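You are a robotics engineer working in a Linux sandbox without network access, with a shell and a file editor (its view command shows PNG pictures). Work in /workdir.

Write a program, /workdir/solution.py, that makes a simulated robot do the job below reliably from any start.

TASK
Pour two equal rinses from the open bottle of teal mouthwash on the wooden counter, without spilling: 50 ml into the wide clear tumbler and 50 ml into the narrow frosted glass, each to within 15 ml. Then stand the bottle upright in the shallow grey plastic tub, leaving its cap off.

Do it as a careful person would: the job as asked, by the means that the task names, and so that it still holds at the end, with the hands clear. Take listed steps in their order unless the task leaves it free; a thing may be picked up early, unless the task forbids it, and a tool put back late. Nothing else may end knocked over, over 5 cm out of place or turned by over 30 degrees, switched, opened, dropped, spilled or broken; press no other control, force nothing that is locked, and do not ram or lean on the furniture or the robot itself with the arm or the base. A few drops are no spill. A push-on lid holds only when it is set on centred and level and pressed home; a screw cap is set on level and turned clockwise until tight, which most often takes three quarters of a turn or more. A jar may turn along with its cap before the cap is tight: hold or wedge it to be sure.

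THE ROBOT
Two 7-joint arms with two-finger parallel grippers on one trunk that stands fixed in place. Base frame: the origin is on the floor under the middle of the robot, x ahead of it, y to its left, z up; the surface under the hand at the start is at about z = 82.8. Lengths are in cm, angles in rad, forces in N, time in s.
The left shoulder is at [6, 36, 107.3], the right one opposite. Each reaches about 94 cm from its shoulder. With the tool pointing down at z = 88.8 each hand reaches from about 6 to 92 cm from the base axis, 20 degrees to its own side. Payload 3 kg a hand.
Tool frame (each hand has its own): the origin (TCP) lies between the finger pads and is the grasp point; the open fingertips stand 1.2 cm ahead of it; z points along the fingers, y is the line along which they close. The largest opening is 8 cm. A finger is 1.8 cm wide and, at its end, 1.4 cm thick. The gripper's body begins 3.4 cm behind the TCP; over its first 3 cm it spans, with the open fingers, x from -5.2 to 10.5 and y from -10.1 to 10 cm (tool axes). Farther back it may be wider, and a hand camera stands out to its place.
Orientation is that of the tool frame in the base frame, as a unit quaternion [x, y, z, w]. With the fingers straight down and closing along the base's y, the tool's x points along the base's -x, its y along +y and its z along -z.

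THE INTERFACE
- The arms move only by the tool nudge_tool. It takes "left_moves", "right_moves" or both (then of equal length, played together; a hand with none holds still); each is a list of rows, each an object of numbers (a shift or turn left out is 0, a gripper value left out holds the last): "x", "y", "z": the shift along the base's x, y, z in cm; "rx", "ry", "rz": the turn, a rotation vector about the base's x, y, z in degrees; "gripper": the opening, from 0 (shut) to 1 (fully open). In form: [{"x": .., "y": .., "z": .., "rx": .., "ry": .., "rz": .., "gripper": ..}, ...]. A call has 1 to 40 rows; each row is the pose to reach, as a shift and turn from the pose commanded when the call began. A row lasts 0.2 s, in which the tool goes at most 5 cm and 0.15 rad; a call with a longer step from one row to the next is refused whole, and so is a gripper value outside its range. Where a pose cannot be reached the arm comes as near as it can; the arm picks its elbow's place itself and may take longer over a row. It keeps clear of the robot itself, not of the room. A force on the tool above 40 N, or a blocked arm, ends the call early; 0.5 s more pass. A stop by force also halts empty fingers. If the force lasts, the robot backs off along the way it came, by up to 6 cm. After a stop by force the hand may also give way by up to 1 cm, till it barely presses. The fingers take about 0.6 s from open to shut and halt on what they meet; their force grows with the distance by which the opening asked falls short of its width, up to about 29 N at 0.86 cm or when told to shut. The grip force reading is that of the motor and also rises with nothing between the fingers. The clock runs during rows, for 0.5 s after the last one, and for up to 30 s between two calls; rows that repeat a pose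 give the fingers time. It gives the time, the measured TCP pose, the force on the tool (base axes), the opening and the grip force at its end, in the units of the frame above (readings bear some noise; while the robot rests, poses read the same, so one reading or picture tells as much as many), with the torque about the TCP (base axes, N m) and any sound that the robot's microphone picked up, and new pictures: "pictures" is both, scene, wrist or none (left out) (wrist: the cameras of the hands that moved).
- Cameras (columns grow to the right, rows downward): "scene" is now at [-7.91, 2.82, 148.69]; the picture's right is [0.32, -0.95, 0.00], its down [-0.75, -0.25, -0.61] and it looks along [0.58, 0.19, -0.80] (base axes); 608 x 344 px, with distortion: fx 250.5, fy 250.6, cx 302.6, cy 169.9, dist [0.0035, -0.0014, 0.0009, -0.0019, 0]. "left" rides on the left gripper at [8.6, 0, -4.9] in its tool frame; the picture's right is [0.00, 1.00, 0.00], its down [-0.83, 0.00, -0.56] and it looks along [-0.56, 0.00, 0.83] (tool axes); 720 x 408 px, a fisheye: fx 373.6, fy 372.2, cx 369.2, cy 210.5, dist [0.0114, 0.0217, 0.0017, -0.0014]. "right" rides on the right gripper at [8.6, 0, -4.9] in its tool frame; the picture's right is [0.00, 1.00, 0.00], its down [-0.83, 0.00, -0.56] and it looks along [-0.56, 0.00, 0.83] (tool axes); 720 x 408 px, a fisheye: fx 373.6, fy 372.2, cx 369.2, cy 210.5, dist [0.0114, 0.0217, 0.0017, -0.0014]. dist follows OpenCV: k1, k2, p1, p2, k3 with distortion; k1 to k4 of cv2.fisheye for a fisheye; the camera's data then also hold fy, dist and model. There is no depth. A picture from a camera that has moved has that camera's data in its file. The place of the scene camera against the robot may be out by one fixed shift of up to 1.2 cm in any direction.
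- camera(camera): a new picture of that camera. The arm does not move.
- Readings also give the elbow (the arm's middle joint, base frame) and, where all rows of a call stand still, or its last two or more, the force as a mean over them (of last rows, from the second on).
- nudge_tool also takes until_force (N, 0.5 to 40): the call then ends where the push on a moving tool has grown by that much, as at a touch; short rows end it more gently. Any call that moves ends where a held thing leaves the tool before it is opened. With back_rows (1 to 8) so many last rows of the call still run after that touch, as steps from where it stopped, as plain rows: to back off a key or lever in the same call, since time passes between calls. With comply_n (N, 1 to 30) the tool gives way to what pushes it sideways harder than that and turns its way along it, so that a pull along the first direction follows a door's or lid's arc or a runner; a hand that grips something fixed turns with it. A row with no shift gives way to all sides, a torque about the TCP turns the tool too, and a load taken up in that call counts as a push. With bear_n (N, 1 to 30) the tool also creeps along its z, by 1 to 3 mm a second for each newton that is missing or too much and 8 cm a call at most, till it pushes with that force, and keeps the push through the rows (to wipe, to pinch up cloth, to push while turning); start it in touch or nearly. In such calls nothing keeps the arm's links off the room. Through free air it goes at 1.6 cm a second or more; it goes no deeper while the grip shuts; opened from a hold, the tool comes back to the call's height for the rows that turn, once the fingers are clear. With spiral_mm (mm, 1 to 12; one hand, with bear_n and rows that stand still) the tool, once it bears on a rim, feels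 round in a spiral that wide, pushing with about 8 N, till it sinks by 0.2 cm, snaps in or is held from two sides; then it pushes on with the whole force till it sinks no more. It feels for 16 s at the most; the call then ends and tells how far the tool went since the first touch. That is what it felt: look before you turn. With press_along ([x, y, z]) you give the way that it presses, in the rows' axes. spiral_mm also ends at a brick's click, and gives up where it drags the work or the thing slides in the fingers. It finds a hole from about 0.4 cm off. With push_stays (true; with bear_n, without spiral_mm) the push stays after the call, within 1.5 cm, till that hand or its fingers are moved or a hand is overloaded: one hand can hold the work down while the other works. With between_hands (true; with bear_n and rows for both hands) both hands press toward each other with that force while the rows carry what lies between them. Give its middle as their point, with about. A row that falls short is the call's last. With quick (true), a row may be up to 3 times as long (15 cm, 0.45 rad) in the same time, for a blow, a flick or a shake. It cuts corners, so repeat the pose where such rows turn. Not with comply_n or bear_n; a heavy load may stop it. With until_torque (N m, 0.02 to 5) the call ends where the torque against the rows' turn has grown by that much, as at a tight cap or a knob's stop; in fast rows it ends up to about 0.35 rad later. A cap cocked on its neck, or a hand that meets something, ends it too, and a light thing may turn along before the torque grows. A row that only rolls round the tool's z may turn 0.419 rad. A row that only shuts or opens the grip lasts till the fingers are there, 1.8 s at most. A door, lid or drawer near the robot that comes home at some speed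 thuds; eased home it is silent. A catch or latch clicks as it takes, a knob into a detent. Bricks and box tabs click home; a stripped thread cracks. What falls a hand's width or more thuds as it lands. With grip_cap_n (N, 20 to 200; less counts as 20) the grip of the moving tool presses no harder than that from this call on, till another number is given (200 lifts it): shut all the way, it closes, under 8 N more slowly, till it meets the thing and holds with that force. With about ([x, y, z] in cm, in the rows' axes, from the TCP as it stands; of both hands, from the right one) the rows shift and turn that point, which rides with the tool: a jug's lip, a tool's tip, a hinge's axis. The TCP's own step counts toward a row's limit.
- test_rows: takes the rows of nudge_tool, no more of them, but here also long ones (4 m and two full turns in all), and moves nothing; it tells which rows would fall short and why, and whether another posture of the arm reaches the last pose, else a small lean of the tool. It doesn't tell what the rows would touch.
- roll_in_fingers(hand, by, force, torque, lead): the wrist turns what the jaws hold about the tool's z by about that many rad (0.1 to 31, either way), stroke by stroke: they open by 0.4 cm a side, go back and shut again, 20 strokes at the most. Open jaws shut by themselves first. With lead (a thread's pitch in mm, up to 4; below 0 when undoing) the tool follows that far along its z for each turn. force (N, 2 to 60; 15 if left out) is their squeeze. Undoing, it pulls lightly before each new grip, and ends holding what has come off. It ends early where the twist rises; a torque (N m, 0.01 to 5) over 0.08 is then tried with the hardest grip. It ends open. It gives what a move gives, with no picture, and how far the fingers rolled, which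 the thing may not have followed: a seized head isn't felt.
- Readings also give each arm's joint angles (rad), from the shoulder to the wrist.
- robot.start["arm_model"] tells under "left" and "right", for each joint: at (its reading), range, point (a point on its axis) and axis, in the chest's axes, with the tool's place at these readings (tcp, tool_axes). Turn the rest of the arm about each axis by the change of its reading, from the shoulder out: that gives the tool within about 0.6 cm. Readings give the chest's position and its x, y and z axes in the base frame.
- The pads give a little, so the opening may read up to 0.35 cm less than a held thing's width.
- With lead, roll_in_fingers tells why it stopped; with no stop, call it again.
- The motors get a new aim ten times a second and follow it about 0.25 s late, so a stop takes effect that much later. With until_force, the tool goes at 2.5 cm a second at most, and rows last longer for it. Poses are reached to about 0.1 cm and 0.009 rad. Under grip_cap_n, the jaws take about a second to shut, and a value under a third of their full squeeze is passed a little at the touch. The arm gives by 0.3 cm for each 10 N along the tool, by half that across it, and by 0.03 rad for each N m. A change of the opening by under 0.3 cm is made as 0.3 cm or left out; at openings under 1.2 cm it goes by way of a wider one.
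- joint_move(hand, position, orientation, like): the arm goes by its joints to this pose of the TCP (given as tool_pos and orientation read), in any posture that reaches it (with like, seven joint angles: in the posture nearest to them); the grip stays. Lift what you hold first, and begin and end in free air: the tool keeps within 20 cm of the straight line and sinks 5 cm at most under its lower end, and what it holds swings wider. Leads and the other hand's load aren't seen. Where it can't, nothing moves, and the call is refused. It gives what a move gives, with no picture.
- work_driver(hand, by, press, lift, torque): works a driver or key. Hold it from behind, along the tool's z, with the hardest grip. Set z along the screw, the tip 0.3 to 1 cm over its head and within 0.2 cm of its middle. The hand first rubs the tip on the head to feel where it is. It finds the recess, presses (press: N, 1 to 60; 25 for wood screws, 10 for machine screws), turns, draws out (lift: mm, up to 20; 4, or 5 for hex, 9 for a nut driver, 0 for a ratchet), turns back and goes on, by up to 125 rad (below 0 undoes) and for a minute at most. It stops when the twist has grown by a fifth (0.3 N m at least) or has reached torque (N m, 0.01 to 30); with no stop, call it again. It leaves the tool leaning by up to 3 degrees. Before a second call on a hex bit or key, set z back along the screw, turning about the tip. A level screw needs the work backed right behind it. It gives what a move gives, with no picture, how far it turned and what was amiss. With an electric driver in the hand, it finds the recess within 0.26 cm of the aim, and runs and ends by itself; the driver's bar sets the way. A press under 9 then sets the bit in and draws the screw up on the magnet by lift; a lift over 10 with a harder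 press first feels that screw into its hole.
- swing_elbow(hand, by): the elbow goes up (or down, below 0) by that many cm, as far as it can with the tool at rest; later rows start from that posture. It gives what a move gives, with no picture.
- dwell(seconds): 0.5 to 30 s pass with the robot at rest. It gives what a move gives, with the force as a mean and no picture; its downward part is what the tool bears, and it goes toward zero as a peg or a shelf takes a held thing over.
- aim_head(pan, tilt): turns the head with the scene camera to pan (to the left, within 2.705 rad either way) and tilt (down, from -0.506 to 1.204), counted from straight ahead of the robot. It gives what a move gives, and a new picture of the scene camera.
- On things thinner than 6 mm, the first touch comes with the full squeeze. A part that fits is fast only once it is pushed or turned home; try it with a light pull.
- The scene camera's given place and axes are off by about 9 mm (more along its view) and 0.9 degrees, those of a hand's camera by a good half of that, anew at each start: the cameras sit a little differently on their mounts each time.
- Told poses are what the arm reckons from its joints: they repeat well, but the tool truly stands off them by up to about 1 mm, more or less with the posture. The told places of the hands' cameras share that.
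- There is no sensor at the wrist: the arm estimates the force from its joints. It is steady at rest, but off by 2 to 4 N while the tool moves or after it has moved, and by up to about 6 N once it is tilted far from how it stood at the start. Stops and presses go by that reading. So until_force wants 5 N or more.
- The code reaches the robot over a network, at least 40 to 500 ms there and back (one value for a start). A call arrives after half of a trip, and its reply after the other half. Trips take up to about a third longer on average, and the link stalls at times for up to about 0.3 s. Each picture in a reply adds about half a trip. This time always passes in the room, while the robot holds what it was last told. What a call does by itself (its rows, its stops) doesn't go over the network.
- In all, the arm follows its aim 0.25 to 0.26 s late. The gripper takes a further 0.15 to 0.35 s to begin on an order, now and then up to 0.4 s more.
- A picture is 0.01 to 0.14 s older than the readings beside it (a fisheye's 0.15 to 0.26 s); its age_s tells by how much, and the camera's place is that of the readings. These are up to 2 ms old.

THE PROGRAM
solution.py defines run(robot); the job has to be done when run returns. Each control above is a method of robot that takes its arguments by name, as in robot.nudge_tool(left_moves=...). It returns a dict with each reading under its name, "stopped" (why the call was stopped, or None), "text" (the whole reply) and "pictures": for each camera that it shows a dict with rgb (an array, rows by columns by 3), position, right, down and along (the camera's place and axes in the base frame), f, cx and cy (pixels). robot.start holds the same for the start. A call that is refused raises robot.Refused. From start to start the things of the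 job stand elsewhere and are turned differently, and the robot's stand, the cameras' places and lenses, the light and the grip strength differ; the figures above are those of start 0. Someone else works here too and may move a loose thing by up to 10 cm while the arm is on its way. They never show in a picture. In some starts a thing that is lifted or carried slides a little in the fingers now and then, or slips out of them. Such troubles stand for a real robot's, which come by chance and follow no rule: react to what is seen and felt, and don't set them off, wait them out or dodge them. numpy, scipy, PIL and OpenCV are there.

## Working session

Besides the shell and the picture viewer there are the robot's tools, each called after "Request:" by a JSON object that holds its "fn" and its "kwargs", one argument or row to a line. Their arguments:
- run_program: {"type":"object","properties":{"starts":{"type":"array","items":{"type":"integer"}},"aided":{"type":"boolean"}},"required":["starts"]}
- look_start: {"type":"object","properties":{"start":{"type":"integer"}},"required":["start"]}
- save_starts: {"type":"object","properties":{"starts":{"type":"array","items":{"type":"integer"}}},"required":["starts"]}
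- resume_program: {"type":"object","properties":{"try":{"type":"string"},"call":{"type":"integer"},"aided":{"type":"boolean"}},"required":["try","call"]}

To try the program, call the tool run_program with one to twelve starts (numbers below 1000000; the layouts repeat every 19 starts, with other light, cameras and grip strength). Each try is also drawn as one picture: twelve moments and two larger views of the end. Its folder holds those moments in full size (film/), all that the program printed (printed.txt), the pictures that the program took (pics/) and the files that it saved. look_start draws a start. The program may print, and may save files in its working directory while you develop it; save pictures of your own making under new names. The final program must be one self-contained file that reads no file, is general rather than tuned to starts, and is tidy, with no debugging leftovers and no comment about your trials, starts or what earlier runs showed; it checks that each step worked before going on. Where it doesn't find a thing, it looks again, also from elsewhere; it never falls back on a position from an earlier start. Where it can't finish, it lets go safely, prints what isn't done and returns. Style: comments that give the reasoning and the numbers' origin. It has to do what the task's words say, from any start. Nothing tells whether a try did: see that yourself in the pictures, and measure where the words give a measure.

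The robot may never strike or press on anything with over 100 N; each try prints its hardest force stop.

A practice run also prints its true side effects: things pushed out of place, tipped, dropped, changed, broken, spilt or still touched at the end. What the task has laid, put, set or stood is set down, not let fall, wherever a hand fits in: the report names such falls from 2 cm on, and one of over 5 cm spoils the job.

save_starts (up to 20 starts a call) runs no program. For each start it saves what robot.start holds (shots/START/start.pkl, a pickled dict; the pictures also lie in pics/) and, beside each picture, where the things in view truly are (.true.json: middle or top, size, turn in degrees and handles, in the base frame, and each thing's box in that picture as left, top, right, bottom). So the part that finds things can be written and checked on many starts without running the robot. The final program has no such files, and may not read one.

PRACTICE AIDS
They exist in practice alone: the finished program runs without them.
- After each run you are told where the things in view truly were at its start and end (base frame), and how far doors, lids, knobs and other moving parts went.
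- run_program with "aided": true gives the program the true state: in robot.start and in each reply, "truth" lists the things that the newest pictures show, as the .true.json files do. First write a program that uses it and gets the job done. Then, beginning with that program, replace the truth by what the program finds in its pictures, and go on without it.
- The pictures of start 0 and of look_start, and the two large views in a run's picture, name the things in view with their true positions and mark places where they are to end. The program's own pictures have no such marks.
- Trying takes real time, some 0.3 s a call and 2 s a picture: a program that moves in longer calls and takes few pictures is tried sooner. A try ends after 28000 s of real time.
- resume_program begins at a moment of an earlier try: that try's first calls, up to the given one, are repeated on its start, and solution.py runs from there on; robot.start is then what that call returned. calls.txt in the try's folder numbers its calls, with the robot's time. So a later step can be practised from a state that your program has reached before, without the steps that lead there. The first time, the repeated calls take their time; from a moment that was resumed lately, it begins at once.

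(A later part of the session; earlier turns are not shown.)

```bash
cd /workdir; cat dev/parts/25_find.py dev/parts/30_room.py dev/parts/40_arm.py
```

```text
# ---------------------------------------------------------------------------- finding things

def search(views, name, sheet, allowed, slack, yaws):
    """The allowed place at which the views, each off by up to slack, agree best on the thing's
    rim: (thing, score).  A rim scores 0.6 to 0.9 where it stands and under 0.5 elsewhere."""
    fields = [rim_field(view, sheet, name) for view in views]
    found = []
    for yaw in yaws if name == 'tub' else (0.0,):
        scores = [ndimage.maximum_filter(rim_score(field, sheet, name, yaw), 1 + 2 * round(slack / sheet.step))
                  for field in fields]
        # Fingers and other things hide a rim in some views, so only the four best ones count.
        votes = np.sort(np.maximum(scores, 0), 0)[-4:].mean(0) * allowed
        place, rank = sheet.peak(ndimage.gaussian_filter(votes, 0.6 * slack / sheet.step))
        found.append((rank, Thing(np.r_[place, TOP], yaw), float(votes[sheet.within(0.5, place)].max())))
    return max(found, key=lambda f: f[0])[1:]


def search_counter(views, slack):
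    """The best match for each thing on the whole counter, none standing in another, and its score."""
    sheet = Sheet(*COUNTER, 0.25)
    # The shoulder of the soap dispenser passes for the narrow glass's rim, but its foot is
    # green, where the empty glasses let the wood shine through.
    feet = np.median([sample(view.tealness, view.project(sheet.at(TOP + 1))) for view in views], 0)
    things, scores = {}, {}
    for name in SOLIDS:
        allowed = ndimage.gaussian_filter(feet, 2) < 0.03 if name in HOLLOWS else np.ones(feet.shape, bool)
        for other, thing in things.items():
            allowed &= gap_to(other, thing, sheet.at(TOP)) > 1.0
        things[name], scores[name] = search(views, name, sheet, allowed, slack, np.arange(0.0, 180.0, 7.5))
    return things, scores


def search_near(views, name, thing, within):
    """The best match for a thing within that distance of where it was, and its score."""
    for reach, slack, swing in ((within, 0.4, np.arange(-90.0, 90.0, 5.0)), (0.8, 0.1, np.arange(-4.0, 4.1))):
        room = reach + SOLIDS[name][0] + 2
        sheet = Sheet(thing.place - room, thing.place + room, max(slack / 2, 0.1))
        yaws = thing.yaw + (swing if within > 2 else swing[np.abs(swing) <= 5])
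        found, score = search(views, name, sheet, sheet.within(reach, thing.place), slack, yaws)
        thing = found if name == 'tub' else thing._replace(place=found.place)
    return thing, score


def calibrate(views, things, mounts):
    """Correct the mounts, and the things' places, until all views agree on the rims' middles."""
    for within in (2.0, 0.8):
        marks = []
        for (k, name), view in itertools.product(enumerate(things), views):
            place, score = sight(view, name, things[name], within)
            if score > 0.5:
                marks.append((k, RIMS[name][0], view, view.project(place + RIMS[name][0] * UP), score))

        def misfit(x):
            for hand, mount in zip(SIDE, x[:12].reshape(2, 6)):
                mounts[hand][:] = mount
            xy = x[12:].reshape(-1, 2)
            # A clear rim is found to 0.6 pixels.  The mounts are off by about 0.5 cm and degrees.
            errors = [(view.project(np.r_[xy[k], TOP + height]) - pixel) * score / 0.5
                      for k, height, view, pixel, score in marks]
            return np.concatenate(errors + [x[:12] / 0.5])

        first = np.concatenate([mounts[hand] for hand in SIDE] + [t.place[:2] for t in things.values()])
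        x = optimize.least_squares(misfit, first, loss='soft_l1', f_scale=1.5).x
        misfit(x)
        for name, xy in zip(things, x[12:].reshape(-1, 2)):
            things[name] = things[name]._replace(place=np.r_[xy, TOP])
        things['tub'] = search_near(views, 'tub', things['tub'], 0.8)[0]


def read_bottle(views, place):
    """The yaw of the standing bottle's wide side and the level in it.  The surface of the
    mouthwash looks dark teal from everywhere, but for where the white collar hides it; the
    walls under it may show the label or mirror the wood, so they count only where they are teal."""
    evidence = []
    for view in views:
        if view.shows(view.project(flask_ring(8.0) + place)).all():
            teal = np.clip((view.tealness - 0.03) / 0.04, -1, 1)
            teal = np.where(view.rgb[..., 1] < 115, teal, np.where(view.wood(), -1, -0.3))
            weight = norm(place_of(view.pose()) - place)
            evidence.append((view, weight, np.maximum(teal, 0).cumsum(1), np.minimum(teal, 0).cumsum(1)))

    def misfit(x):
        yaw, level, shift = x[0], np.clip(x[1], 1, 10), np.r_[np.clip(x[2:], -0.5, 0.5), 0]
        floor = apply(about(2, yaw), flask_ring(1.0, inset=FLASK_WALL)) - UP + place + shift
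        surface = floor + level * UP
        return -sum(weight * (view.covered(plus, np.vstack([floor, surface])) + 1.5 * view.covered(minus, surface))
                    for view, weight, plus, minus in evidence)

    rough = min(zip(*grid(range(0, 180, 12), (3, 5, 7, 9), [0], [0])), key=misfit)
    yaw, level = descend(misfit, rough, (6, 1, 0.2, 0.2), 0.03)[:2]
    return yaw, float(np.clip(level, 1, 10))


def displaced(bottle, slides):
    """The bottle's poses after each slide: a shift in its own axes, and a lean about its collar."""
    lean, collar = about(1, slides[..., 3]), COLLAR_HEIGHT * UP
    return bottle @ pose(slides[..., :3] + collar - lean @ collar, lean)


def fit_collar(view, bottle, slide, *spans):
    """The slide that puts a held bottle's collar where its camera sees it, sought within the spans
    about the given one, and a score: over 0.3 if it is seen.  At 5 cm a pixel is 0.015 cm."""
    circle = heading(np.arange(-180, 181, 9))
    radii = np.linspace(*RIMS['bottle'][1], 3)

    def score(shifts, blur):
        poses = displaced(bottle, slide + np.pad(np.atleast_2d(shifts), ((0, 0), (0, 1))))
        inner, middle, outer = (norm(view.steps(carry(poses, circle * r + COLLAR_HEIGHT * UP), blur)) for r in radii)
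        # The collar is a plain band between two edges, whether it is lighter or darker than its ground.
        return ((inner * outer) ** 0.25 - 0.75 * middle ** 0.5).mean(1)

    shifts = np.column_stack(grid(*(np.arange(low, high + 0.01, 0.06) for low, high in spans)))
    shift = shifts[np.argmax(score(shifts, 2.0) - 0.03 * norm(shifts))]
    shift = descend(lambda s: -score(s, 1.2)[0], shift, (0.03, 0.03, 0.05), 0.005)
    return slide + np.r_[shift, 0], score(shift, 1.2)[0]


def fit_lean(view, bottle, slide, level):
    """The lean of a held bottle that is about upright and filled to this level, good to 2 degrees.
    The collar's shape tells little of it, but the front edge of the mouthwash lies far under the
    collar, and red gains on green across it."""
    slides = slide + np.multiply.outer(np.arange(-12, 12.1, 0.5), [0, 0, 0, 1])
    poses = displaced(bottle, slides)
    edge = np.roll(flask_ring(0.3, 144, FLASK_WALL + 0.05), 24, 0)[:49]
    edges = np.tile(edge, (len(poses), 1, 1))
    edges[..., 2] = np.clip(level - np.outer(poses[:, 2, 0] / poses[:, 2, 2], edge[:, 0]), 0.3, 9.0)
    steps = view.steps(apply(axes_of(poses), edges) + place_of(poses)[:, None], 1.5)
    score = np.median(steps[..., 1] - steps[..., 0], 1) - 0.005 * np.abs(slides[:, 3] - slide[3])
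    return slides[np.argmax(score)] if score.max() > 0.05 else slide


def read_rinse(view, name, place):
    """How much mouthwash stands in a glass."""
    floor, radius, growth = HOLLOWS[name]
    teal = np.clip((view.tealness - 0.0) / 0.05, -1, 1).cumsum(1)
    circle = heading(np.arange(0, 360, 10))

    def misfit(x):
        depth, foot = np.clip(x[0], 0, 8), place + np.r_[np.clip(x[1:], -0.6, 0.6), floor]
        return -view.covered(teal, np.vstack([circle * radius, circle * (radius + growth * depth) + depth * UP]) + foot)

    rough = min(zip(*grid(np.arange(0, 7, 0.5), [0], [0])), key=misfit)
    x = descend(misfit, rough, (0.3, 0.2, 0.2), 0.01)
    depth = np.clip(x[0], 0, 8) * (misfit(x) < 0)
    return float(np.pi * (radius + growth * depth / 2) ** 2 * depth)


# ---------------------------------------------------------------------------- the room

class Room:
    """What the arms keep clear of: counter, wall, basin, the things of the job and all else."""

    # The basin's height and the tap's, measured in pictures from the side.  Nothing that stands
    # farther than BACK from the wall is taller than the basin; the tap is 20 cm into the basin.
    BASIN, TALL, BACK = 8.3, 22.0, 19.0

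    def __init__(self, views, things):
        self.things = things
        self.sheet = sheet = Sheet((20, -75), (115, 70), 0.5)
        woods = [view.wood().astype(np.float32) for view in views]

        def wood_behind(height):
            pixels = [view.project(sheet.at(TOP + height)) for view in views]
            return sum((sample(w, p) > 0.5) & v.shows(p) for v, w, p in zip(views, woods, pixels)) >= 2

        # Nothing stands at a point through which two views see the wood.
        empty = np.array([wood_behind(height) for height in np.arange(self.TALL)])
        x, y = np.moveaxis(sheet.xy, -1, 0)
        rows = x[empty[0][:, np.abs(y[0] + 7) < 18].mean(1) > 0.4, 0]
        if len(rows) < 40:
            raise Unfinished('the counter was not recognised')
        self.front, self.wall = rows[0], rows[-1] - 0.5
        self.basin = y[0, empty[0][(x[:, 0] > self.front + 8) & (x[:, 0] < self.wall - 3)].mean(0) > 0.4][0] - 0.2

        height = np.where(empty.any(0), empty.argmax(0), self.TALL)
        height = np.where(x < self.wall - self.BACK, np.minimum(height, self.BASIN), height)
        # The basin and the things have better models, and glare hides the wood at the front.
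        height[(x < self.front + 10) | (x > self.wall - 2) | (y < self.basin + 3)] = 0
        for name, thing in things.items():
            height[gap_to(name, thing, sheet.at(TOP)) < 3] = 0
        height[(x > self.wall - self.BACK) & (y < self.basin - 20)] = self.TALL
        height = ndimage.maximum_filter(ndimage.grey_opening(height, 3), 3)[::2, ::2]
        self.clutter = ndimage.distance_transform_edt(height[..., None] <= np.arange(40) - 0.5 * (np.arange(40) > 0))

    def gap(self, points, skip=()):
        """Distance of each point from the nearest obstacle, but for those named in skip."""
        x, y, z = points[..., 0], points[..., 1], points[..., 2] - TOP
        cells = np.stack([x - self.sheet.low[0], y - self.sheet.low[1], z])
        # The basin begins 4.5 cm behind the counter's edge; its corners are rounded by 1.5 cm.
        beside_basin = corner(self.front + 6 - x, y - self.basin + 1.5) - 1.5
        gaps = [self.wall - x, corner(beside_basin, z - self.BASIN),
                ndimage.map_coordinates(self.clutter, cells, order=1, mode='nearest') - 0.3]
        if 'counter' not in skip:
            gaps.append(z)
        gaps += [gap_to(name, thing, points) for name, thing in self.things.items() if name not in skip]
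        return np.min(gaps, 0)

    def free_spots(self):
        """Places on bare wood where the bottle can stand in any yaw, with 3 cm to spare."""
        x, y = grid(np.arange(self.front + 12, self.wall - 10, 4), np.arange(self.basin + 8, COUNTER[1][1] - 15, 4))
        spots = np.column_stack([x, y, np.full_like(x, TOP)])
        return spots[self.gap(spots, ('counter', 'bottle')) > 7]


# ---------------------------------------------------------------------------- hand and arm

CAMERA = np.array([8.6, 0.0, -4.9])     # in the tool frame; it looks 34 degrees off the fingers
DOWN = tool_axes(0.0, 90.0)
DOUBTFUL = 0.01                         # the ease of a pose that the arm may or may not reach


def hand_balls(opening):
    """Balls (x, y, z, radius) that fill the hand, in the tool frame: from the robot's
    description and from pictures that the one hand's camera took of the other."""
    balls = [(0, 0, -13.5, 4.8), (0, 0, -18, 5.0), (0, 0, -25, 5.2), (6.3, 0, -8.3, 1.6), (9.2, 0, -7.2, 1.7)]
    for s in (-1, 1):
        finger = s * (opening / 2 + 0.7)
        balls += [(x, finger, z, 0.72) for x in (-0.3, 0.3) for z in (0.5, -0.6)] + [(0, finger + s * 0.8, -2.3, 1.3)]
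        balls += [(-4, s * 0.7, z, 1.4) for z in (-5.4, -7.4)]
        balls += [(x, s * y, z, 0.8) for x, z in ((9.3, -5.6), (10.3, -7.2), (8.2, -6.4)) for y in (0.5, 1.5)]
    for z, radius, count in ((-4.95, 1.5, 13), (-6.4, 2.1, 9), (-8.3, 2.7, 7)):
        balls += [(0, y, z, radius) for y in np.linspace(radius - 10.2, 10.2 - radius, count)]
    return np.array(balls)


def held_balls(grip):
    """Points on the bottle as balls in the tool frame.  grip is the tool's pose in the bottle's frame."""
    heights = np.r_[np.linspace(0, 9.6, 8), 10.4, 11.4, 12.4, 14.6]
    points = np.vstack([flask_ring(h, 12) for h in heights] + [heading(np.arange(0, 360, 45)) * 1.66 + 12.8 * UP])
    return np.column_stack([carry(np.linalg.inv(grip), points), np.zeros(len(points))])


def placed(balls, tools):
    centres = carry(tools, balls[:, :3])
    return np.concatenate([centres, np.broadcast_to(balls[:, 3:], centres.shape[:-1] + (1,))], -1)


def posture(hand, tools):
    """How the arm holds these poses, with its elbow up as its controller keeps it: how easily
    (1 with room to spare in all joints, 0 at a limit), the reading of joint 7 (rad), and balls
    that fill wrist, forearm and elbow.  The lengths are those of robot.start['arm_model']: the
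    wrist's centre lies 20.7 cm behind the TCP and 8.8 cm off the tool's axis, upper arm and
    forearm are 32.7 and 39.3 cm long, and joint 5 is bent 0.21 rad against the forearm."""
    shoulder = np.array([6, 36 * SIDE[hand], 107.3])
    x, z = tools[..., :3, 0], tools[..., :3, 2]
    centre = place_of(tools) - 20.7 * z
    offset = unit(across(shoulder + 20 * UP - centre, z))
    for _ in range(20):
        wrist = centre + 8.8 * offset
        reach = norm(wrist - shoulder)
        along = unit(wrist - shoulder)
        normal = unit(np.cross(UP, along))
        above = np.cross(along, normal)
        bend = np.arccos(np.clip((39.28 ** 2 + reach ** 2 - 32.66 ** 2) / (2 * 39.28 * reach), -1, 1))[..., None]
        axis5 = np.cos(bend + 0.21) * along - np.sin(bend + 0.21) * above
        wanted = unit(-across(axis5, z))
        offset = unit(0.5 * offset + wanted)
    elbow = wrist - 39.28 * (np.cos(bend) * along - np.sin(bend) * above)
    axis6 = np.cross(z, offset)
    q5 = np.arctan2(dot(np.cross(normal, axis6), axis5), dot(normal, axis6))
    q6 = np.arccos(np.clip(dot(axis5, z), -1, 1))
    q7 = wrap(0.785 - SIDE[hand] * np.arctan2(dot(np.cross(offset, x), z), dot(offset, x)), 2 * np.pi) - 0.785
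    ease = np.min([(2.3 - np.abs(q5)) / 0.7, (q6 - 0.15) / 0.5, (3 - q6) / 0.4,
                   (2.76 - np.abs(q7 + 0.785)) / 0.4, 1 - 20 * norm(offset - wanted)], 0)
    # Joint 7 runs from -3.65 to 2.08.  With joint 6 near 0 the wrist is singular: a small swing
    # of the elbow then changes joints 5 and 7 a lot, and only the robot can tell if it will do.
    singular = q6 < 0.4
    ease = np.min([np.where(singular, np.maximum(ease, DOUBTFUL), ease), (71 - reach) / 5, (reach - 27) / 8], 0)
    q7 = np.where(singular, np.nan, q7)
    inward = -SIDE[hand] * axis6        # the forearm's cover bulges to this side
    parts = [(wrist, 6.0), (wrist + 8 * inward, 5.3), (0.72 * wrist + 0.28 * elbow + 4 * inward, 6.7),
             (0.45 * wrist + 0.55 * elbow, 6.7), (0.2 * wrist + 0.8 * elbow, 7.0), (elbow, 8.0)]
    return ease, q7, np.stack([np.concatenate([p, np.full_like(bend, r)], -1) for p, r in parts], -2)


def gap_between(balls, others):
    """Distance of each of the balls from the nearest of the others (k, 4)."""
    a, b = balls[..., :3], others[:, :3]
    squares = dot(a, a)[..., None] - 2 * a @ b.T + dot(b, b)
    return (np.sqrt(np.maximum(squares, 0)) - others[:, 3]).min(-1) - balls[..., 3]


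class Limb:
    """An arm with its fingers at an opening, and with the bottle in them if a grip is given."""

    def __init__(self, hand, opening, grip=None):
        self.hand, self.grip = hand, grip
        self.own = hand_balls(opening)
        self.load = np.zeros((0, 4)) if grip is None else held_balls(grip)

    def balls(self, tools):
        """All that it takes up in these poses, as (k, 4), thinned out to one ball in 2 cm."""
        parts = [posture(self.hand, tools)[2], placed(self.own, tools), placed(self.load, tools)]
        balls = np.concatenate(parts, -2).reshape(-1, 4)
        return balls[np.unique((balls / 2).round(), axis=0, return_index=True)[1]] + [0, 0, 0, 0.5]

    def assess(self, room, paths, skip=(), others=None):
        """For each path (n, k, 4, 4), the least ease of the arm and its least gap to the room on
        the way.  The other arm's balls count as 4 cm thicker, since its posture is less sure."""
        ease, q7, arm = posture(self.hand, paths)
        ease = np.where((np.abs(np.diff(q7)) > 2).any(1), -1, ease.min(1))
        gap = np.full(len(paths), -1.0)
        able = ease > 0
        skip = tuple(skip) + (() if self.grip is None else ('bottle',))
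        parts = [(np.concatenate([arm[able], placed(self.own, paths[able])], 2), skip),
                 (placed(self.load, paths[able]), skip + ('counter',))]
        gaps = [room.gap(balls[..., :3], unseen) - balls[..., 3] for balls, unseen in parts]
        if others is not None:
            gaps += [gap_between(balls, others) - 4 for balls, _ in parts]
        gap[able] = np.concatenate(gaps, 2).min((1, 2), initial=np.inf)
        return ease, gap

    def rate(self, room, paths, skip=(), others=None, least=0.5):
        """A mark for each path: up to 2 for ease and 3 cm of room, -inf where it cannot be gone."""
        ease, gap = self.assess(room, paths, skip, others)
        mark = np.sqrt(np.clip(ease, 0, 1)) + np.sqrt(np.clip((gap - least) / 3, 0, 1)) - (ease <= DOUBTFUL)
        return np.where((ease > 0) & (gap > least), mark, -np.inf)


def yaw_and_lean(tool):
    """A tool's orientation as a lean (rotation vector) from straight down, then a turn about the vertical."""
    q = Rotation.from_matrix(axes_of(tool) @ DOWN.T).as_quat()
    yaw = np.degrees(2 * np.arctan2(q[2], q[3]))
    return yaw, turn_of(about(2, -yaw) @ axes_of(tool) @ DOWN.T)


def glide(a, b, step=4.5, spin=8.0, long_way=False):
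    """Poses from a to b in steps of at most so many cm and degrees.  The lean changes evenly in
    the hand's own axes, so a bottle in it is never tipped farther than at a or b."""
    (yaw_a, lean_a), (yaw_b, lean_b) = yaw_and_lean(a), yaw_and_lean(b)
    swing = wrap(yaw_b - yaw_a)
    swing -= 360 * np.copysign(long_way, swing)
    way = place_of(b) - place_of(a)
    count = int(np.ceil(max(norm(way) / step, 1.05 * np.hypot(swing, norm(lean_b - lean_a)) / spin, 1)))
    t = np.arange(1, count + 1)[:, None] / count
    return pose(place_of(a) + t * way, about(2, yaw_a + t[:, 0] * swing) @ turn(lean_a + t * (lean_b - lean_a)) @ DOWN)


def through(first, keys, **pace):
    return np.concatenate([glide(a, b, **pace) for a, b in zip([first, *keys], keys)])


def hover(hand, tool, height):
    """A pose over this one, with the fingers nearly down, in which the wrist can turn freely.
    At a pitch of 75 degrees a held bottle leans by 30 at most, far from where it would spill."""
    axes = tool_axes(yaw_and_lean(tool)[0], 75.0)
    inward = unit((np.array([6, 36 * SIDE[hand], 0]) - place_of(tool)) * [1, 1, 0])
    over = np.r_[place_of(tool)[:2], max(TOP + height, place_of(tool)[2])]
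    options = pose(over + np.arange(0, 21, 4)[:, None] * inward, axes)
    return options[np.argmax(np.minimum(posture(hand, options)[0], 0.4))]


def routes(room, limb, a, b, others):
    """Paths through free air from a to b, the shortest first: two for each way round that the
    wrist may turn.  With the TCP 23 cm over the counter a held bottle clears the glasses by 3 cm."""
    found = {False: [], True: []}
    for height, long_way in itertools.product((23, 29, 35), found):
        over_a, over_b = hover(limb.hand, a, height), hover(limb.hand, b, height)
        for start, end in itertools.product(([over_a], []), ([over_b], [])):
            leave, arrive = (start or [a])[0], (end or [b])[0]
            parts = [through(a, start)] if start else []
            parts += [glide(leave, arrive, long_way=long_way)] + ([glide(arrive, b)] if end else [])
            path = np.concatenate(parts)
            ease, gap = limb.assess(room, path[None, :max(len(path) - 1, 1)], others=others)
            if ease[0] > 0 and gap[0] > 0.5:
                found[long_way].append((len(path) + 12 * max(3 - gap[0], 0) + 40 * max(0.5 - ease[0], 0), path))
    best = [route for some in found.values() for route in sorted(some, key=lambda f: f[0])[:2]]
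    return [path for _, path in sorted(best, key=lambda f: f[0])]
```

```bash
cd /workdir; cat dev/parts/50_plan.py dev/parts/60_drive.py
```

```text
# ---------------------------------------------------------------------------- planning

# The fingers take the flask by its flat faces, coming along its wide side with the camera on
# top, so that pouring is a plain pitch forward.  These are the tool's poses in the bottle's frame:
# as deep as the palm allows, which stays 0.5 cm off the shoulder.  The steeper one lifts the
# hand over the basin, but dips the camera lower in a pour.
GRIPS = [pose((-1.3, 0, 8.5), tool_axes(0.0, 45.0)), pose((-1.9, 0, 8.4), tool_axes(0.0, 57.0))]
HELD, OPEN = 4.2, 6.4           # openings of the fingers: on the flask, and 1.1 cm off each face
BACK_OFF = np.array([-3.4, 0, 7.3])     # from the grip to where the fingertips are over the mouth
LIFT = 13 * UP                          # the bottle's foot then clears the glasses by 2.5 cm
RINSES = ('tumbler', 'glass')
ENTRY_TILT = 30.0                       # a pour begins and ends here; a full bottle runs over at 60


def flask_cells():
    """The middles of cells of 0.25 cm that fill the bottle's hollow, and one cell's volume."""
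    x, y, z = grid(*(np.arange(low + 0.125, high, 0.25) for low, high in ((-4, 4), (-2.25, 2.25), (FLASK_FLOOR, 14.6))))
    half = np.interp(z, *FLASK.T)
    inside = (x / (half - FLASK_WALL)) ** 4 + (y / (half * FLASK_FLAT - FLASK_WALL)) ** 4 < 1
    return np.column_stack([x, y, z])[inside], 0.25 ** 3


CELLS, CELL = flask_cells()


def lip_of(roll):
    """The lowest point of the mouth, for a bottle that is rolled about its axis and then tipped."""
    mouth = flask_ring(FLASK[-1, 0], 48, FLASK_WALL)
    return mouth[np.argmax(mouth @ heading(-roll))]


def tilt_for(content, roll):
    """The tilt at which the bottle keeps just this much; it loses about 7 ml for each degree."""
    tilts = np.arange(120.0, 39.0, -4.0)
    depths = (CELLS - lip_of(roll)) @ (about(1, tilts) @ about(2, roll))[:, 2].T
    return float(np.interp(content, (depths < 0).sum(0) * CELL, tilts))


def rate_stands(room, hand, grip, bottles):
    """How well the hand can set the bottle down in each pose and leave it, or come and take it."""
    keys = [bottles @ shifted(grip, by) for by in (BACK_OFF, BACK_OFF / 2, 0 * UP, LIFT / 2, LIFT)]
    return Limb(hand, OPEN).rate(room, np.stack(keys, 1), ('bottle',), least=0.2)


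def tub_stands(room, hand, grip):
    """Poses for the bottle in the tub, the best first.  The tub's floor is 6.6 cm wide and the
    flask 4.2 cm thick; turned by 20 degrees it still has 0.5 cm on each side."""
    tub = room.things['tub']
    end, swing, along = grid((0, 180), np.arange(-20, 21, 5), (0, -2.5, 2.5))
    bottles = pose(tub.place + along[:, None] * heading(tub.yaw) + TUB_FLOOR * UP, about(2, tub.yaw + end + swing))
    marks = rate_stands(room, hand, grip, bottles) - (swing / 22) ** 2 - np.abs(along) / 12
    return ranked(marks, bottles)


def ranked(marks, options):
    """(mark, option) for all that can be done, the best first."""
    return [(marks[i], options[i]) for i in np.argsort(-marks) if np.isfinite(marks[i])]


class Pour(namedtuple('Pour', 'name azimuth roll lift')):
    """A way to pour into the named glass: the bottle is rolled about its axis and tips toward
    azimuth; its lip stays lift above the least height that the glass allows."""

    # The stream lands 1 to 2 cm beyond the lip, so the lip stays this far short of the middle.
    SHORT = {'tumbler': 1.4, 'glass': 0.7}

    def bottle(self, grip, tilts):
        """The bottle's poses for a glass at the origin and an azimuth of 0.  The lip sinks as the
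        bottle tips: as far as leaves 1.2 cm between the rim and the bottle or the hand.  At the
        entry tilt it is another 5.5 cm higher, so that the foot clears a glass that was moved."""
        axes = about(1, tilts) @ about(2, self.roll)
        heights = SOLIDS[self.name][3] + np.arange(17, 1.4, -0.25)
        lips = np.multiply.outer(heights + TOP, UP) - [self.SHORT[self.name], 0, 0]
        bottles = pose(lips[:, None] - axes @ lip_of(self.roll), axes)
        balls = placed(np.vstack([hand_balls(HELD), held_balls(grip)]), bottles @ grip)
        gap = (gap_to(self.name, Thing(TOP * UP, 0.0), balls[..., :3]) - balls[..., 3]).min(-1)
        lowest = np.maximum((gap > 1.2).cumprod(0).sum(0) - 1, 0)
        lifts = self.lift + np.interp(tilts, (ENTRY_TILT, 65), (5.5, 0))
        return shifted(bottles[lowest, np.arange(len(tilts))], np.multiply.outer(lifts - TOP, UP))

    def tools(self, room, grip, tilts):
        glass = pose(room.things[self.name].place, about(2, self.azimuth))
        return glass[..., None, :, :] @ self.bottle(grip, np.array(tilts, float)) @ grip


def tilts_to(last):
    return np.linspace(ENTRY_TILT, last, int((last - ENTRY_TILT) / 7) + 2)


def pours(room, hand, grip, name, remains):
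    """Ways to pour into a glass until the bottle keeps so much, the best first.  A rolled bottle
    pours from a corner of its mouth and a high lip aims worse, so both are last resorts."""
    azimuths = np.arange(0.0, 360.0, 10.0)
    limb, marks, options = Limb(hand, HELD, grip), [], []
    for roll, lift in ((0, 0), (0, 1.5), (20, 0), (-20, 0), (35, 0), (-35, 0), (0, 3)):
        # 6 degrees beyond the reckoned tilt allow for a bottle that is emptier or has slid.
        paths = Pour(name, azimuths, roll, lift).tools(room, grip, tilts_to(tilt_for(remains, roll) + 6))
        marks.append(limb.rate(room, paths, (name,), least=1.0) - np.sqrt(abs(roll)) / 5 - lift / 3)
        options += [Pour(name, azimuth, roll, lift) for azimuth in azimuths]
        if np.max(marks[-1]) > 1.5:
            break
    return ranked(np.concatenate(marks), options)


def viewpoints(room, hand, name, steepness, others, screens, distances=(21, 27, 34, 42)):
    """Poses from which the hand's camera, under the hand, sees a thing from nearby and so
    many degrees above the level, the best first.  The arm keeps clear of the balls in others,
    and its sight of those in screens."""
    azimuth, slope, distance, pan = grid(range(0, 360, 15), steepness + np.array([0, 8, 16]), distances, (0, -28, 28))
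    target = room.things[name].place + 2 * UP
    away = np.sin(np.radians(slope))[:, None] * UP - np.cos(np.radians(slope))[:, None] * heading(azimuth)
    axes = tool_axes(azimuth + pan + 180, 180 - 34 - slope)
    tools = pose(target + distance[:, None] * away - axes @ CAMERA, axes)
    marks = Limb(hand, 8.0).rate(room, tools[:, None], others=others, least=2.0)
    # The cone from the camera to the thing's foot, as a row of balls that shrink toward the camera.
    share = np.linspace(0.08, 1, 16)
    cone = np.dstack([target + (distance[:, None] * share)[..., None] * away[:, None],
                      np.tile((1 - share) * min(SOLIDS[name][1], 3.2), (len(tools), 1))])
    clear = np.minimum(room.gap(cone[..., :3], (name, 'counter')) - cone[..., 3], gap_between(cone, screens)).min(1)
    marks += np.clip(clear, -2, 1.5) / 2 - (slope - steepness) / 25 - distance / 18 - np.abs(pan) / 100
    return ranked(np.where(clear > -0.5, marks, -np.inf), tools)


# ---------------------------------------------------------------------------- driving

class Arms:
    """The robot's controls, in terms of poses."""

    def __init__(self, robot):
        self.robot, self.reading = robot, robot.start
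        self.mounts = {hand: np.zeros(6) for hand in SIDE}

    def tool(self, hand):
        axes = Rotation.from_quat(self.reading[hand + '_orientation']).as_matrix()
        return pose(self.reading[hand + '_tool_pos'], axes)

    def opening(self, hand):
        return self.reading[hand + '_gripper_width']

    def view(self, hand):
        """The picture that came with the last reading."""
        return View(self.reading['pictures'][hand], self.mounts[hand])

    def look(self, hand):
        return View(self.robot.camera(camera=hand)['pictures'][hand], self.mounts[hand])

    def turns(self, hand, path):
        """The rotation vectors from the hand to each pose; they go on smoothly past half a turn."""
        q = Rotation.from_matrix(axes_of(path) @ axes_of(self.tool(hand)).T).as_quat()
        q *= np.cumprod(np.where(dot(q, np.vstack([[0, 0, 0, 1], q[:-1]])) < 0, -1, 1))[:, None]
        return 2 * np.degrees(np.arctan2(norm(q[:, :3]), q[:, 3]))[:, None] * unit(q[:, :3])

    def rows(self, hand, path):
        """Rows count from the commanded pose, which is the measured one to 0.1 cm."""
        moves = np.column_stack([place_of(path) - place_of(self.tool(hand)), self.turns(hand, path)])
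        return {hand + '_moves': [dict(zip(('x', 'y', 'z', 'rx', 'ry', 'rz'), row)) for row in moves.tolist()]}

    def reaches(self, hand, path):
        some = np.unique(np.linspace(len(path) - 1, 0, 40).round().astype(int))
        try:
            return 'every row is in reach' in self.robot.test_rows(**self.rows(hand, path[some]))['text']
        except self.robot.Refused:
            return False

    def nudge(self, **arguments):
        """One call; returns whether it ended at the touch that until_force asked for."""
        self.reading = self.robot.nudge_tool(**arguments)
        stopped = self.reading['stopped'] or ''
        if 'left the tool' in stopped:
            raise Missing('bottle', 'in the fingers any more')
        if stopped and 'until_force' not in arguments:
            raise Setback(f'an arm was {stopped}')
        return bool(stopped)

    def follow(self, hand, path, rest=0):
        """Go along the path, 0.2 s for each pose, and stay for rest rows at its end."""
        ahead = np.concatenate([path] + [path[-1:]] * rest)
        while len(ahead):
            count = (norm(self.turns(hand, ahead[:40])) < 175).cumprod().sum()
            self.nudge(**self.rows(hand, ahead[:count]))
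            error = np.linalg.inv(ahead[count - 1]) @ self.tool(hand)
            if norm(place_of(error)) > 1.0 or norm(turn_of(axes_of(error))) > 4:
                raise Setback(f'the {hand} arm fell short')
            ahead = ahead[count:]

    def move(self, hand, keys, rest=0, **pace):
        self.follow(hand, through(self.tool(hand), keys, **pace), rest)

    def move_in_view(self, hand, goal, **pace):
        """A short move that ends with a picture from each hand: (this hand's, the other's)."""
        path = glide(self.tool(hand), goal, **pace)
        self.nudge(**self.rows(hand, path), **{OTHER[hand] + '_moves': [{'x': 0.0}] * len(path)}, pictures='wrist')
        return self.view(hand), self.view(OTHER[hand])

    def feel(self, hand, goal, step):
        """Go toward the goal until the hand meets something; returns whether it did.
        The force reading drifts by up to 4 N on the move, so a touch is 8 N."""
        return self.nudge(**self.rows(hand, glide(self.tool(hand), goal, step)), until_force=8)

    def set_fingers(self, hand, opening):
        self.nudge(**{hand + '_moves': [{'gripper': opening / 8}]})
```

```bash
cd /workdir; cat dev/parts/70_job.py
```

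```text
# ---------------------------------------------------------------------------- the job

def parking(hand):
    """Out to the side and 37 cm over the counter, where the arm is in no one's way."""
    return pose((38, 52 * SIDE[hand], 120), tool_axes(180.0, 90.0))


def survey_poses(hand):
    """Four views from 35 cm over the counter.  The wrist turns by 135 degrees between them,
    which sets the errors of the camera's mount apart from those of the things' places."""
    s = SIDE[hand]
    return [pose((x, s * y - 4, z), tool_axes(180.0 + s * swing, pitch))
            for x, y, z, swing, pitch in ((67, 18, 119, -85, 82), (54, 17, 116, -35, 82),
                                          (49, 0, 121, 0, 85), (58, -8, 117, 50, 82))]


class Hold:
    """The bottle in a hand, meant for these steps.  first and seen are its slides from the place
    that this style of grip gives it, as the hand's camera saw them at first and last."""

    # After sliding by 2.5 cm the pads would be off the flat faces.  A step is begun only up to the
    # first of these, and broken off at the second, which leaves room for the way to a new grip.
    WORN, SPENT = 0.7, 1.4

    def __init__(self, hand, style, steps, seen):
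        self.hand, self.style, self.steps = hand, style, steps
        self.first = self.seen = seen
        self.first_grip = self.grip()

    def grip(self):
        """The tool's pose in the bottle's frame.  At first the bottle stood centred between the
        pads, so only the shift along its wide side was real, and the rest is the camera's error."""
        return np.linalg.inv(displaced(np.eye(4), self.seen - self.first * [0, 1, 1, 1])) @ GRIPS[self.style]

    def slid(self):
        return norm(place_of(self.grip()) - place_of(self.first_grip))

    def track(self, view, tool, content):
        bottle = tool @ np.linalg.inv(GRIPS[self.style])
        seen, score = fit_collar(view, bottle, self.seen, (-0.6, 1.8), (-0.12, 0.12), (-1.38, 0.3))
        if score < 0.2:
            raise Missing('bottle', 'in the fingers any more')
        upright = displaced(bottle, seen)[2, 2] > np.cos(np.radians(ENTRY_TILT + 10))
        self.seen = fit_lean(view, bottle, seen, FLASK_FLOOR + content / FLASK_SECTION) if upright else seen


class Job:
    def __init__(self, robot):
        self.arms = Arms(robot)
        self.todo = [*RINSES, 'tub']
        self.poured = dict.fromkeys(RINSES, 0.0)
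        self.room = self.hold = self.filled = None
        self.marks = {}             # how well each (hand, style of grip, step) can be done
        self.mishaps = Counter()    # how often each (hand, style of grip) has gone wrong
        self.tried = None           # the last of those that was tried

    # ------------------------------------------------------------------------ going places

    def limb(self, hand):
        holds = self.hold and self.hold.hand == hand
        return Limb(hand, self.arms.opening(hand), self.hold.grip() if holds else None)

    def balls(self, hand):
        return self.limb(hand).balls(self.arms.tool(hand))

    def travel(self, hand, goal, then=(), rest=0):
        """Go to the goal through free air, if the arm can also go on from there through the
        poses in then, and back.  Returns whether it went."""
        onward = [through(goal, [*then, *then[-2::-1], goal], spin=16.0)] if len(then) else []
        for path in routes(self.room, self.limb(hand), self.arms.tool(hand), goal, self.balls(OTHER[hand])):
            if self.arms.reaches(hand, np.concatenate([path] + onward)):
                self.arms.follow(hand, path, rest)
                return True
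        return False

    def park(self, hand):
        if norm(place_of(self.arms.tool(hand)) - place_of(parking(hand))) < 2:
            return
        for _ in range(3):
            if self.travel(hand, parking(hand)):
                return
            self.arms.move(hand, [shifted(self.arms.tool(hand), 5 * UP)])
        raise Setback(f'the {hand} arm finds no way out')

    def watch(self, name, steepness, hand, others, screens):
        """Bring a hand's camera to bear on a thing; returns whether a viewpoint was reached."""
        options = viewpoints(self.room, hand, name, steepness, others, screens)
        return any(self.travel(hand, tool, rest=1) for _, tool in options[:8])

    # ------------------------------------------------------------------------ looking

    def tour(self):
        """Pictures of the whole counter, from both hands in turn."""
        views = []
        for hand in ('right', 'left'):
            for tool in survey_poses(hand):
                self.arms.move(hand, [tool], rest=1)
                views.append(self.arms.look(hand))
            self.arms.move(hand, [parking(hand)])
        return views

    def closer_views(self, name):
        """Up to four pictures of where a thing is thought to be, from well apart, by the free hands."""
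        views, seen_from = [], []
        for hand in SIDE:
            if self.hold and self.hold.hand == hand:
                continue
            others = self.balls(OTHER[hand])
            for _, tool in viewpoints(self.room, hand, name, 50, others, others)[:150]:
                fresh = all(norm(place_of(tool) - place) > 16 for place in seen_from)
                if len(views) < 4 and fresh and self.travel(hand, tool, rest=1):
                    views.append(self.arms.look(hand))
                    seen_from.append(place_of(tool))
            self.park(hand)
        return views

    def survey(self):
        """Find the things, the room and the cameras' true mounts, and see how full the bottle is."""
        views = [self.arms.view(hand) for hand in SIDE]
        self.arms.move('left', [parking('left')])
        views += self.tour()
        calibrate(views, search_counter(views, 1.2)[0], self.arms.mounts)
        for attempt in range(3):
            things, scores = search_counter(views, 0.3)
            calibrate(views, things, self.arms.mounts)
            self.room = Room(views, things)
            weakest = min(scores, key=scores.get)
            if scores[weakest] > 0.55:
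                break
            if attempt == 2:
                raise Unfinished(f'the {weakest} was not found')
            views += self.closer_views(weakest)
        yaw, level = read_bottle(views, things['bottle'].place)
        things['bottle'] = things['bottle']._replace(yaw=yaw)
        self.filled = (level - FLASK_FLOOR) * FLASK_SECTION

    def find_again(self, name):
        """Look for a thing that is not where it was; it may have been moved by 10 cm."""
        things = self.room.things
        for _ in range(2):
            views = self.closer_views(name)
            thing, score = search_near(views, name, things[name], 13) if views else (None, 0)
            if score > 0.5:
                if name == 'bottle':
                    thing = thing._replace(yaw=read_bottle(views, thing.place)[0])
                things[name] = thing
                self.marks.clear()
                return
            if score > 0.3:
                things[name] = thing
        raise Unfinished(f'the {name} no longer stands where it was, and was not found near there')

    def confirm(self, name, view):
        """Make sure that a thing still stands where it did."""
        thing = self.room.things[name]
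        place, score = sight(view, name, thing, 1.5)
        print(f'confirm {name} {np.round(place - thing.place, 2)} {score:.2f}')
        if score < 0.35 or norm(place - thing.place) > 0.9:
            raise Missing(name)

    def track(self, view=None):
        hand = self.hold.hand
        self.hold.track(view or self.arms.look(hand), self.arms.tool(hand), self.content())

    # ------------------------------------------------------------------------ choosing hands

    def content(self):
        return self.filled - sum(self.poured.values())

    def ways(self, hand, grip, step):
        if step == 'tub':
            return tub_stands(self.room, hand, grip)
        remains = self.filled - RINSE * (RINSES.index(step) + 1)
        return pours(self.room, hand, grip, step, remains)

    def prospects(self):
        """For each hand and style of grip, the steps that it does well from now on without a
        new grip, and a mark for them.  Well is a mark of 1.2, or as good as any other's."""
        options = list(itertools.product(SIDE, range(len(GRIPS))))
        for (hand, style), step in itertools.product(options, self.todo):
            if (hand, style, step) not in self.marks:
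                ways = self.ways(hand, GRIPS[style], step)
                self.marks[hand, style, step] = ways[0][0] if ways else -np.inf
        best = {step: max(self.marks[(*option, step)] for option in options) for step in self.todo}
        if best[self.todo[0]] == -np.inf:
            raise Unfinished(f'neither arm reaches the {self.todo[0]}')
        prospects = {}
        for option in options:
            marks = {step: self.marks[(*option, step)] for step in self.todo}
            steps = list(itertools.takewhile(lambda step: marks[step] > min(1.2, best[step] - 0.25), self.todo))
            prospects[option] = steps, sum(1 + marks[step] / 4 for step in steps) - 2 * self.mishaps[option]
        return prospects

    # ------------------------------------------------------------------------ taking and setting down

    def take(self):
        """Take the bottle with the hand and grip that get farthest, and lift it."""
        bottle = self.room.things['bottle']
        ends = pose(bottle.place, about(2, bottle.yaw + np.array([0.0, 180.0])))
        options = []
        for (hand, style), (steps, worth) in self.prospects().items():
            for mark, end in ranked(rate_stands(self.room, hand, GRIPS[style], ends), ends):
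                options.append((worth + 2.5 * min(mark, 1.4) + mark / 4, hand, style, steps, end))
        for _, hand, style, steps, end in sorted(options, key=lambda option: -option[0]):
            self.tried = hand, style
            self.park(OTHER[hand])
            if abs(self.arms.opening(hand) - OPEN) > 0.3:
                self.arms.set_fingers(hand, OPEN)
            grip = GRIPS[style]
            if self.travel(hand, end @ shifted(grip, BACK_OFF), [end @ grip, end @ shifted(grip, LIFT)], rest=1):
                return self.grasp(hand, style, steps, end)
        raise Unfinished('neither hand can get at the bottle')

    def locate_bottle(self, hand):
        """Correct the standing bottle's place from just over it, where its collar is 13 cm from
        the camera and is placed to 0.2 cm."""
        thing = self.room.things['bottle']
        place, score = sight(self.arms.look(hand), 'bottle', thing, 2.0)
        print(f'locate {hand} {np.round(place - thing.place, 2)} {score:.2f}')
        if score < 0.6:
            raise Missing('bottle')
        self.room.things['bottle'] = thing._replace(place=place)
        return place - thing.place

    def grasp(self, hand, style, steps, bottle):
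        arms, grip = self.arms, GRIPS[style]
        offset = self.locate_bottle(hand)
        if norm(offset) > 1.2:
            raise Missing('bottle')
        bottle = shifted(bottle, offset)
        arms.move(hand, [bottle @ shifted(grip, share * BACK_OFF) for share in (0.85, 0)], step=1.5)
        arms.set_fingers(hand, 0)
        seen, score = fit_collar(arms.look(hand), arms.tool(hand) @ np.linalg.inv(grip), np.zeros(4),
                                 (-0.9, 0.9), (-0.3, 0.3), (-0.4, 0.7))
        print(f'gripped {hand} {style} {steps} {arms.opening(hand)} {np.round(seen, 2)} {score:.2f}')
        # The pads give, so the opening reads up to 0.35 cm less than the flask's thickness.
        if abs(arms.opening(hand) - (HELD - 0.15)) > 0.4 or score < 0.2 or abs(seen[0]) > 0.8:
            self.let_go(hand, bottle @ shifted(grip, BACK_OFF))
            raise Setback('the fingers did not close on the bottle\'s flat faces')
        self.hold = Hold(hand, style, steps, seen)
        arms.follow(hand, shifted(arms.tool(hand), np.multiply.outer([0.04, 0.12, 0.25, 0.45, 0.7, 1], LIFT)))

    def let_go(self, hand, clear):
        """Open the fingers and draw them off the standing bottle, to the pose clear."""
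        self.hold = None
        self.arms.set_fingers(hand, OPEN)
        self.arms.move(hand, [clear], step=1.5, rest=1)

    def set_down(self, bottle):
        """Lower the bottle from LIFT over this pose until it stands, let go, and see that it stands."""
        arms, hand = self.arms, self.hold.hand
        # It is felt down from above the tub's rim; the arm stops 0.25 s late, so it ends slowly.
        for heights in ((10,), (3.5,)):
            self.track()
            arms.move(hand, [shifted(bottle, height * UP) @ self.hold.grip() for height in heights], step=3.0)
        self.track()
        for height, step in ((0.7, 0.5), (-1.8, 0.2), (-1.8, 0.2)):
            met = arms.feel(hand, shifted(bottle, height * UP) @ self.hold.grip(), step)
            self.track()
            foot = place_of(arms.tool(hand) @ np.linalg.inv(self.hold.grip())) - place_of(bottle)
            print(f'set down {met} {np.round(foot, 2)} {np.round(self.hold.seen - self.hold.first, 2)}')
            if met and not 0.7 < foot[2] < 1.6:
                break
        if not met or foot[2] > 0.7:
            arms.move(hand, [shifted(arms.tool(hand), LIFT - foot[2] * UP)], step=3.0)
            raise Setback('the bottle met something on its way down' if met else 'the bottle met no floor')
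        self.room.things['bottle'] = Thing(np.r_[(place_of(bottle) + foot)[:2], TOP], azimuth_of(bottle[:3, 0]))
        self.let_go(hand, shifted(arms.tool(hand), axes_of(bottle) @ BACK_OFF))
        self.locate_bottle(hand)

    def go_over(self, stands):
        """Carry the bottle to LIFT over the first of these poses that the arm reaches; returns it."""
        grip = self.hold.grip()
        for _, bottle in stands[:6]:
            then = [bottle @ grip, bottle @ shifted(grip, BACK_OFF)]
            if self.travel(self.hold.hand, shifted(bottle, LIFT) @ grip, then):
                return bottle
        return None

    def stand_aside(self, takers):
        """Stand the bottle on free wood, where one of the takers (hand, style, worth) can get at it."""
        hand, grip = self.hold.hand, self.hold.grip()
        self.park(OTHER[hand])
        now = self.arms.tool(hand)
        spots = self.room.free_spots()
        spot, yaw = grid(range(len(spots)), range(0, 360, 15))
        bottles = pose(spots[spot.astype(int)], about(2, yaw))
        # Of equally good places the nearest is taken: a cm counts like two degrees of turning.
        effort = norm(place_of(bottles) - place_of(now)) + np.abs(wrap(yaw - yaw_and_lean(now)[0])) / 2
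        marks = rate_stands(self.room, hand, grip, bottles) - effort / 150
        best = np.argsort(-marks)[:400]
        bottles, marks = bottles[best], marks[best]
        if takers:
            ends = [bottles, bottles @ pose(0 * UP, about(2, 180.0))]
            marks = marks + np.max([rate_stands(self.room, taker, GRIPS[style], end) + worth
                                    for taker, style, worth in takers for end in ends], 0)
        bottle = self.go_over(ranked(marks, bottles))
        if bottle is None:
            raise Setback('no place was reached to stand the bottle')
        self.set_down(bottle)

    # ------------------------------------------------------------------------ the steps

    def observe(self, name, steepness, tools, screening):
        """Bring the free hand's camera to a thing, clear of the holding arm in all these poses
        and with a free sight past it in the screening ones, and check the thing's place."""
        limb, watcher = self.limb(self.hold.hand), OTHER[self.hold.hand]
        if not self.watch(name, steepness, watcher, limb.balls(tools), limb.balls(screening)):
            return False
        self.confirm(name, self.arms.look(watcher))
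        return True

    def pour(self, name):
        """Fill a glass to its rinse; returns False if this hold cannot get at it."""
        hand = self.hold.hand
        self.park(OTHER[hand])
        tried = []
        for _, way in self.ways(hand, self.hold.grip(), name):
            if len(tried) == 5 or any(abs(wrap(way.azimuth - azimuth)) < 15 for azimuth in tried):
                continue
            tried.append(way.azimuth)
            last = tilt_for(self.content() + self.poured[name] - RINSE, way.roll) + 6
            tools = way.tools(self.room, self.hold.grip(), tilts_to(last))
            if self.travel(hand, tools[0], tools[1:]) and self.observe(name, 30, tools, tools[-4:]):
                self.fill(way)
                return True
        return False

    def fill(self, way):
        """Pour, and top up, until the glass holds its rinse or the bottle needs a new grip."""
        name, watcher = way.name, OTHER[self.hold.hand]
        for _ in range(3):
            self.track()
            if self.hold.slid() > Hold.SPENT:
                return
            self.tip(way)
            view = self.arms.look(watcher)
            self.poured[name] = read_rinse(view, name, self.room.things[name].place)
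            print(f'The {name} holds {self.poured[name]:.0f} ml.')
            if self.poured[name] > RINSE - 7:
                self.todo.remove(name)
                return
            self.confirm(name, view)
        raise Unfinished(f'the level in the {name} does not rise to a rinse')

    def tip(self, way):
        """Tip the bottle bit by bit, by what the other hand's camera reads in the glass, and back.
        The flow dies away in about 3 s at each tilt, so the glass is bound for what it holds plus
        3 s of the present flow.  Keeping that just over a rinse is safe however late a reply comes."""
        arms, name, hand = self.arms, way.name, self.hold.hand
        content = self.content()
        onset, enough = (tilt_for(content - out, way.roll) for out in (0, RINSE - self.poured[name]))
        per_degree = 20 / (tilt_for(content - 20, way.roll) - onset)
        tilt = onset - 3
        times, levels = [], []
        try:
            # The last 10 degrees go slowly, lest a wave run out through the neck.
            fast = through(arms.tool(hand), way.tools(self.room, self.hold.grip(), tilts_to(tilt - 10)))
            slow = through(fast[-1], way.tools(self.room, self.hold.grip(), [tilt - 5, tilt]), spin=3.0)
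            arms.follow(hand, np.concatenate([fast, slow]))
            bound = self.poured[name]
            for _ in range(30):
                tilt += np.clip(0.5 * (RINSE + 6 - bound) / per_degree, -2, 2)
                if tilt > enough + 10 or self.hold.slid() > Hold.SPENT:
                    break
                own, watching = arms.move_in_view(hand, way.tools(self.room, self.hold.grip(), [tilt])[0], spin=3.0)
                self.poured[name] = read_rinse(watching, name, self.room.things[name].place)
                times.append(arms.reading['time_s'])
                levels.append(self.poured[name])
                flow = max(np.polyfit(times[-3:], levels[-3:], 1)[0], 0) if len(times) > 1 else 0
                bound = levels[-1] + 3 * flow
                print(f'{name} tilt {tilt:.1f} (onset {onset:.1f}) level {levels[-1]:.1f} flow {flow:.1f} slid {self.hold.slid():.2f}')
                # From the picture until the bottle is tipped back, it runs on for 1.2 s.
                if levels[-1] + 1.2 * flow > RINSE - 2:
                    break
                self.track(own)
        finally:
            arms.move(hand, way.tools(self.room, self.hold.grip(), tilts_to(tilt)[-2::-1]))

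    def put_in_tub(self):
        """Stand the bottle in the tub; returns False if this hold cannot get at it."""
        hand = self.hold.hand
        self.park(OTHER[hand])
        bottle = self.go_over(self.ways(hand, self.hold.grip(), 'tub'))
        if bottle is None:
            return False
        tools = np.array([shifted(bottle, by) @ self.hold.grip() for by in (LIFT, LIFT / 2, 0 * UP)])
        if not self.observe('tub', 40, tools, tools[0]):
            return False
        self.set_down(bottle)
        if gap_to('tub', self.room.things['tub'], self.room.things['bottle'].place + UP) > -1.5:
            raise Missing('tub', 'under the bottle')
        self.todo.remove('tub')
        return True

    def advance(self):
        """Do the next thing that brings the job on."""
        if not self.hold:
            return self.take()
        self.track()
        hold, step = self.hold, self.todo[0]
        print(f'advance {step} {hold.steps} slid {hold.slid():.2f} {np.round(hold.seen - hold.first, 2)}')
        # The way into the tub is no longer than that to a new grip.
        if step not in hold.steps or hold.slid() > Hold.WORN and step != 'tub':
            self.stand_aside([(*option, worth) for option, (steps, worth) in self.prospects().items() if steps])
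        elif not (self.put_in_tub() if step == 'tub' else self.pour(step)):
            self.marks[hold.hand, hold.style, step] = -np.inf
            hold.steps = []

    def recover(self, setback):
        """Draw back, and look for what was missed or else for what the hand was bound for."""
        if isinstance(setback, Missing):
            name = setback.name
        else:
            name = self.todo[0] if self.hold else 'bottle'
            self.mishaps[self.tried] += 1
        if self.hold and name == 'bottle':
            hand, self.hold = self.hold.hand, None
            self.room.things['bottle'] = Thing(np.r_[place_of(self.arms.tool(hand))[:2], TOP], 0.0)
            self.arms.set_fingers(hand, OPEN)
        self.withdraw()
        self.find_again(name)

    def withdraw(self):
        for hand in sorted(SIDE, key=lambda hand: bool(self.hold) and hand == self.hold.hand):
            self.park(hand)

    def work(self):
        self.survey()
        setbacks, pending = 0, None
        for _ in range(60):
            try:
                if pending:
                    self.recover(pending)
                pending = None
                self.advance()
            except Setback as setback:
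                print(f'Setback: {setback}.')
                setbacks, pending = setbacks + 1, pending if isinstance(pending, Missing) else setback
            if not self.todo or setbacks > 8:
                break
        if self.todo:
            raise Unfinished('there were too many setbacks')

    def leave(self):
        """Stand the bottle somewhere if it is still held, and take the hands away."""
        if self.hold:
            self.stand_aside([])
        self.withdraw()


def run(robot):
    job = Job(robot)
    for part in (job.work, job.leave):
        try:
            part()
        except (Unfinished, Setback, robot.Refused) as reason:
            print(f'Stopped: {reason}.')
    for step in job.todo:
        print('Not done: ' + ('the bottle is not in the tub.' if step == 'tub' else f'the rinse in the {step}.'))
    for name in RINSES:
        if job.poured[name] > RINSE + 15:
            print(f'Not done right: the {name} holds too much.')
```

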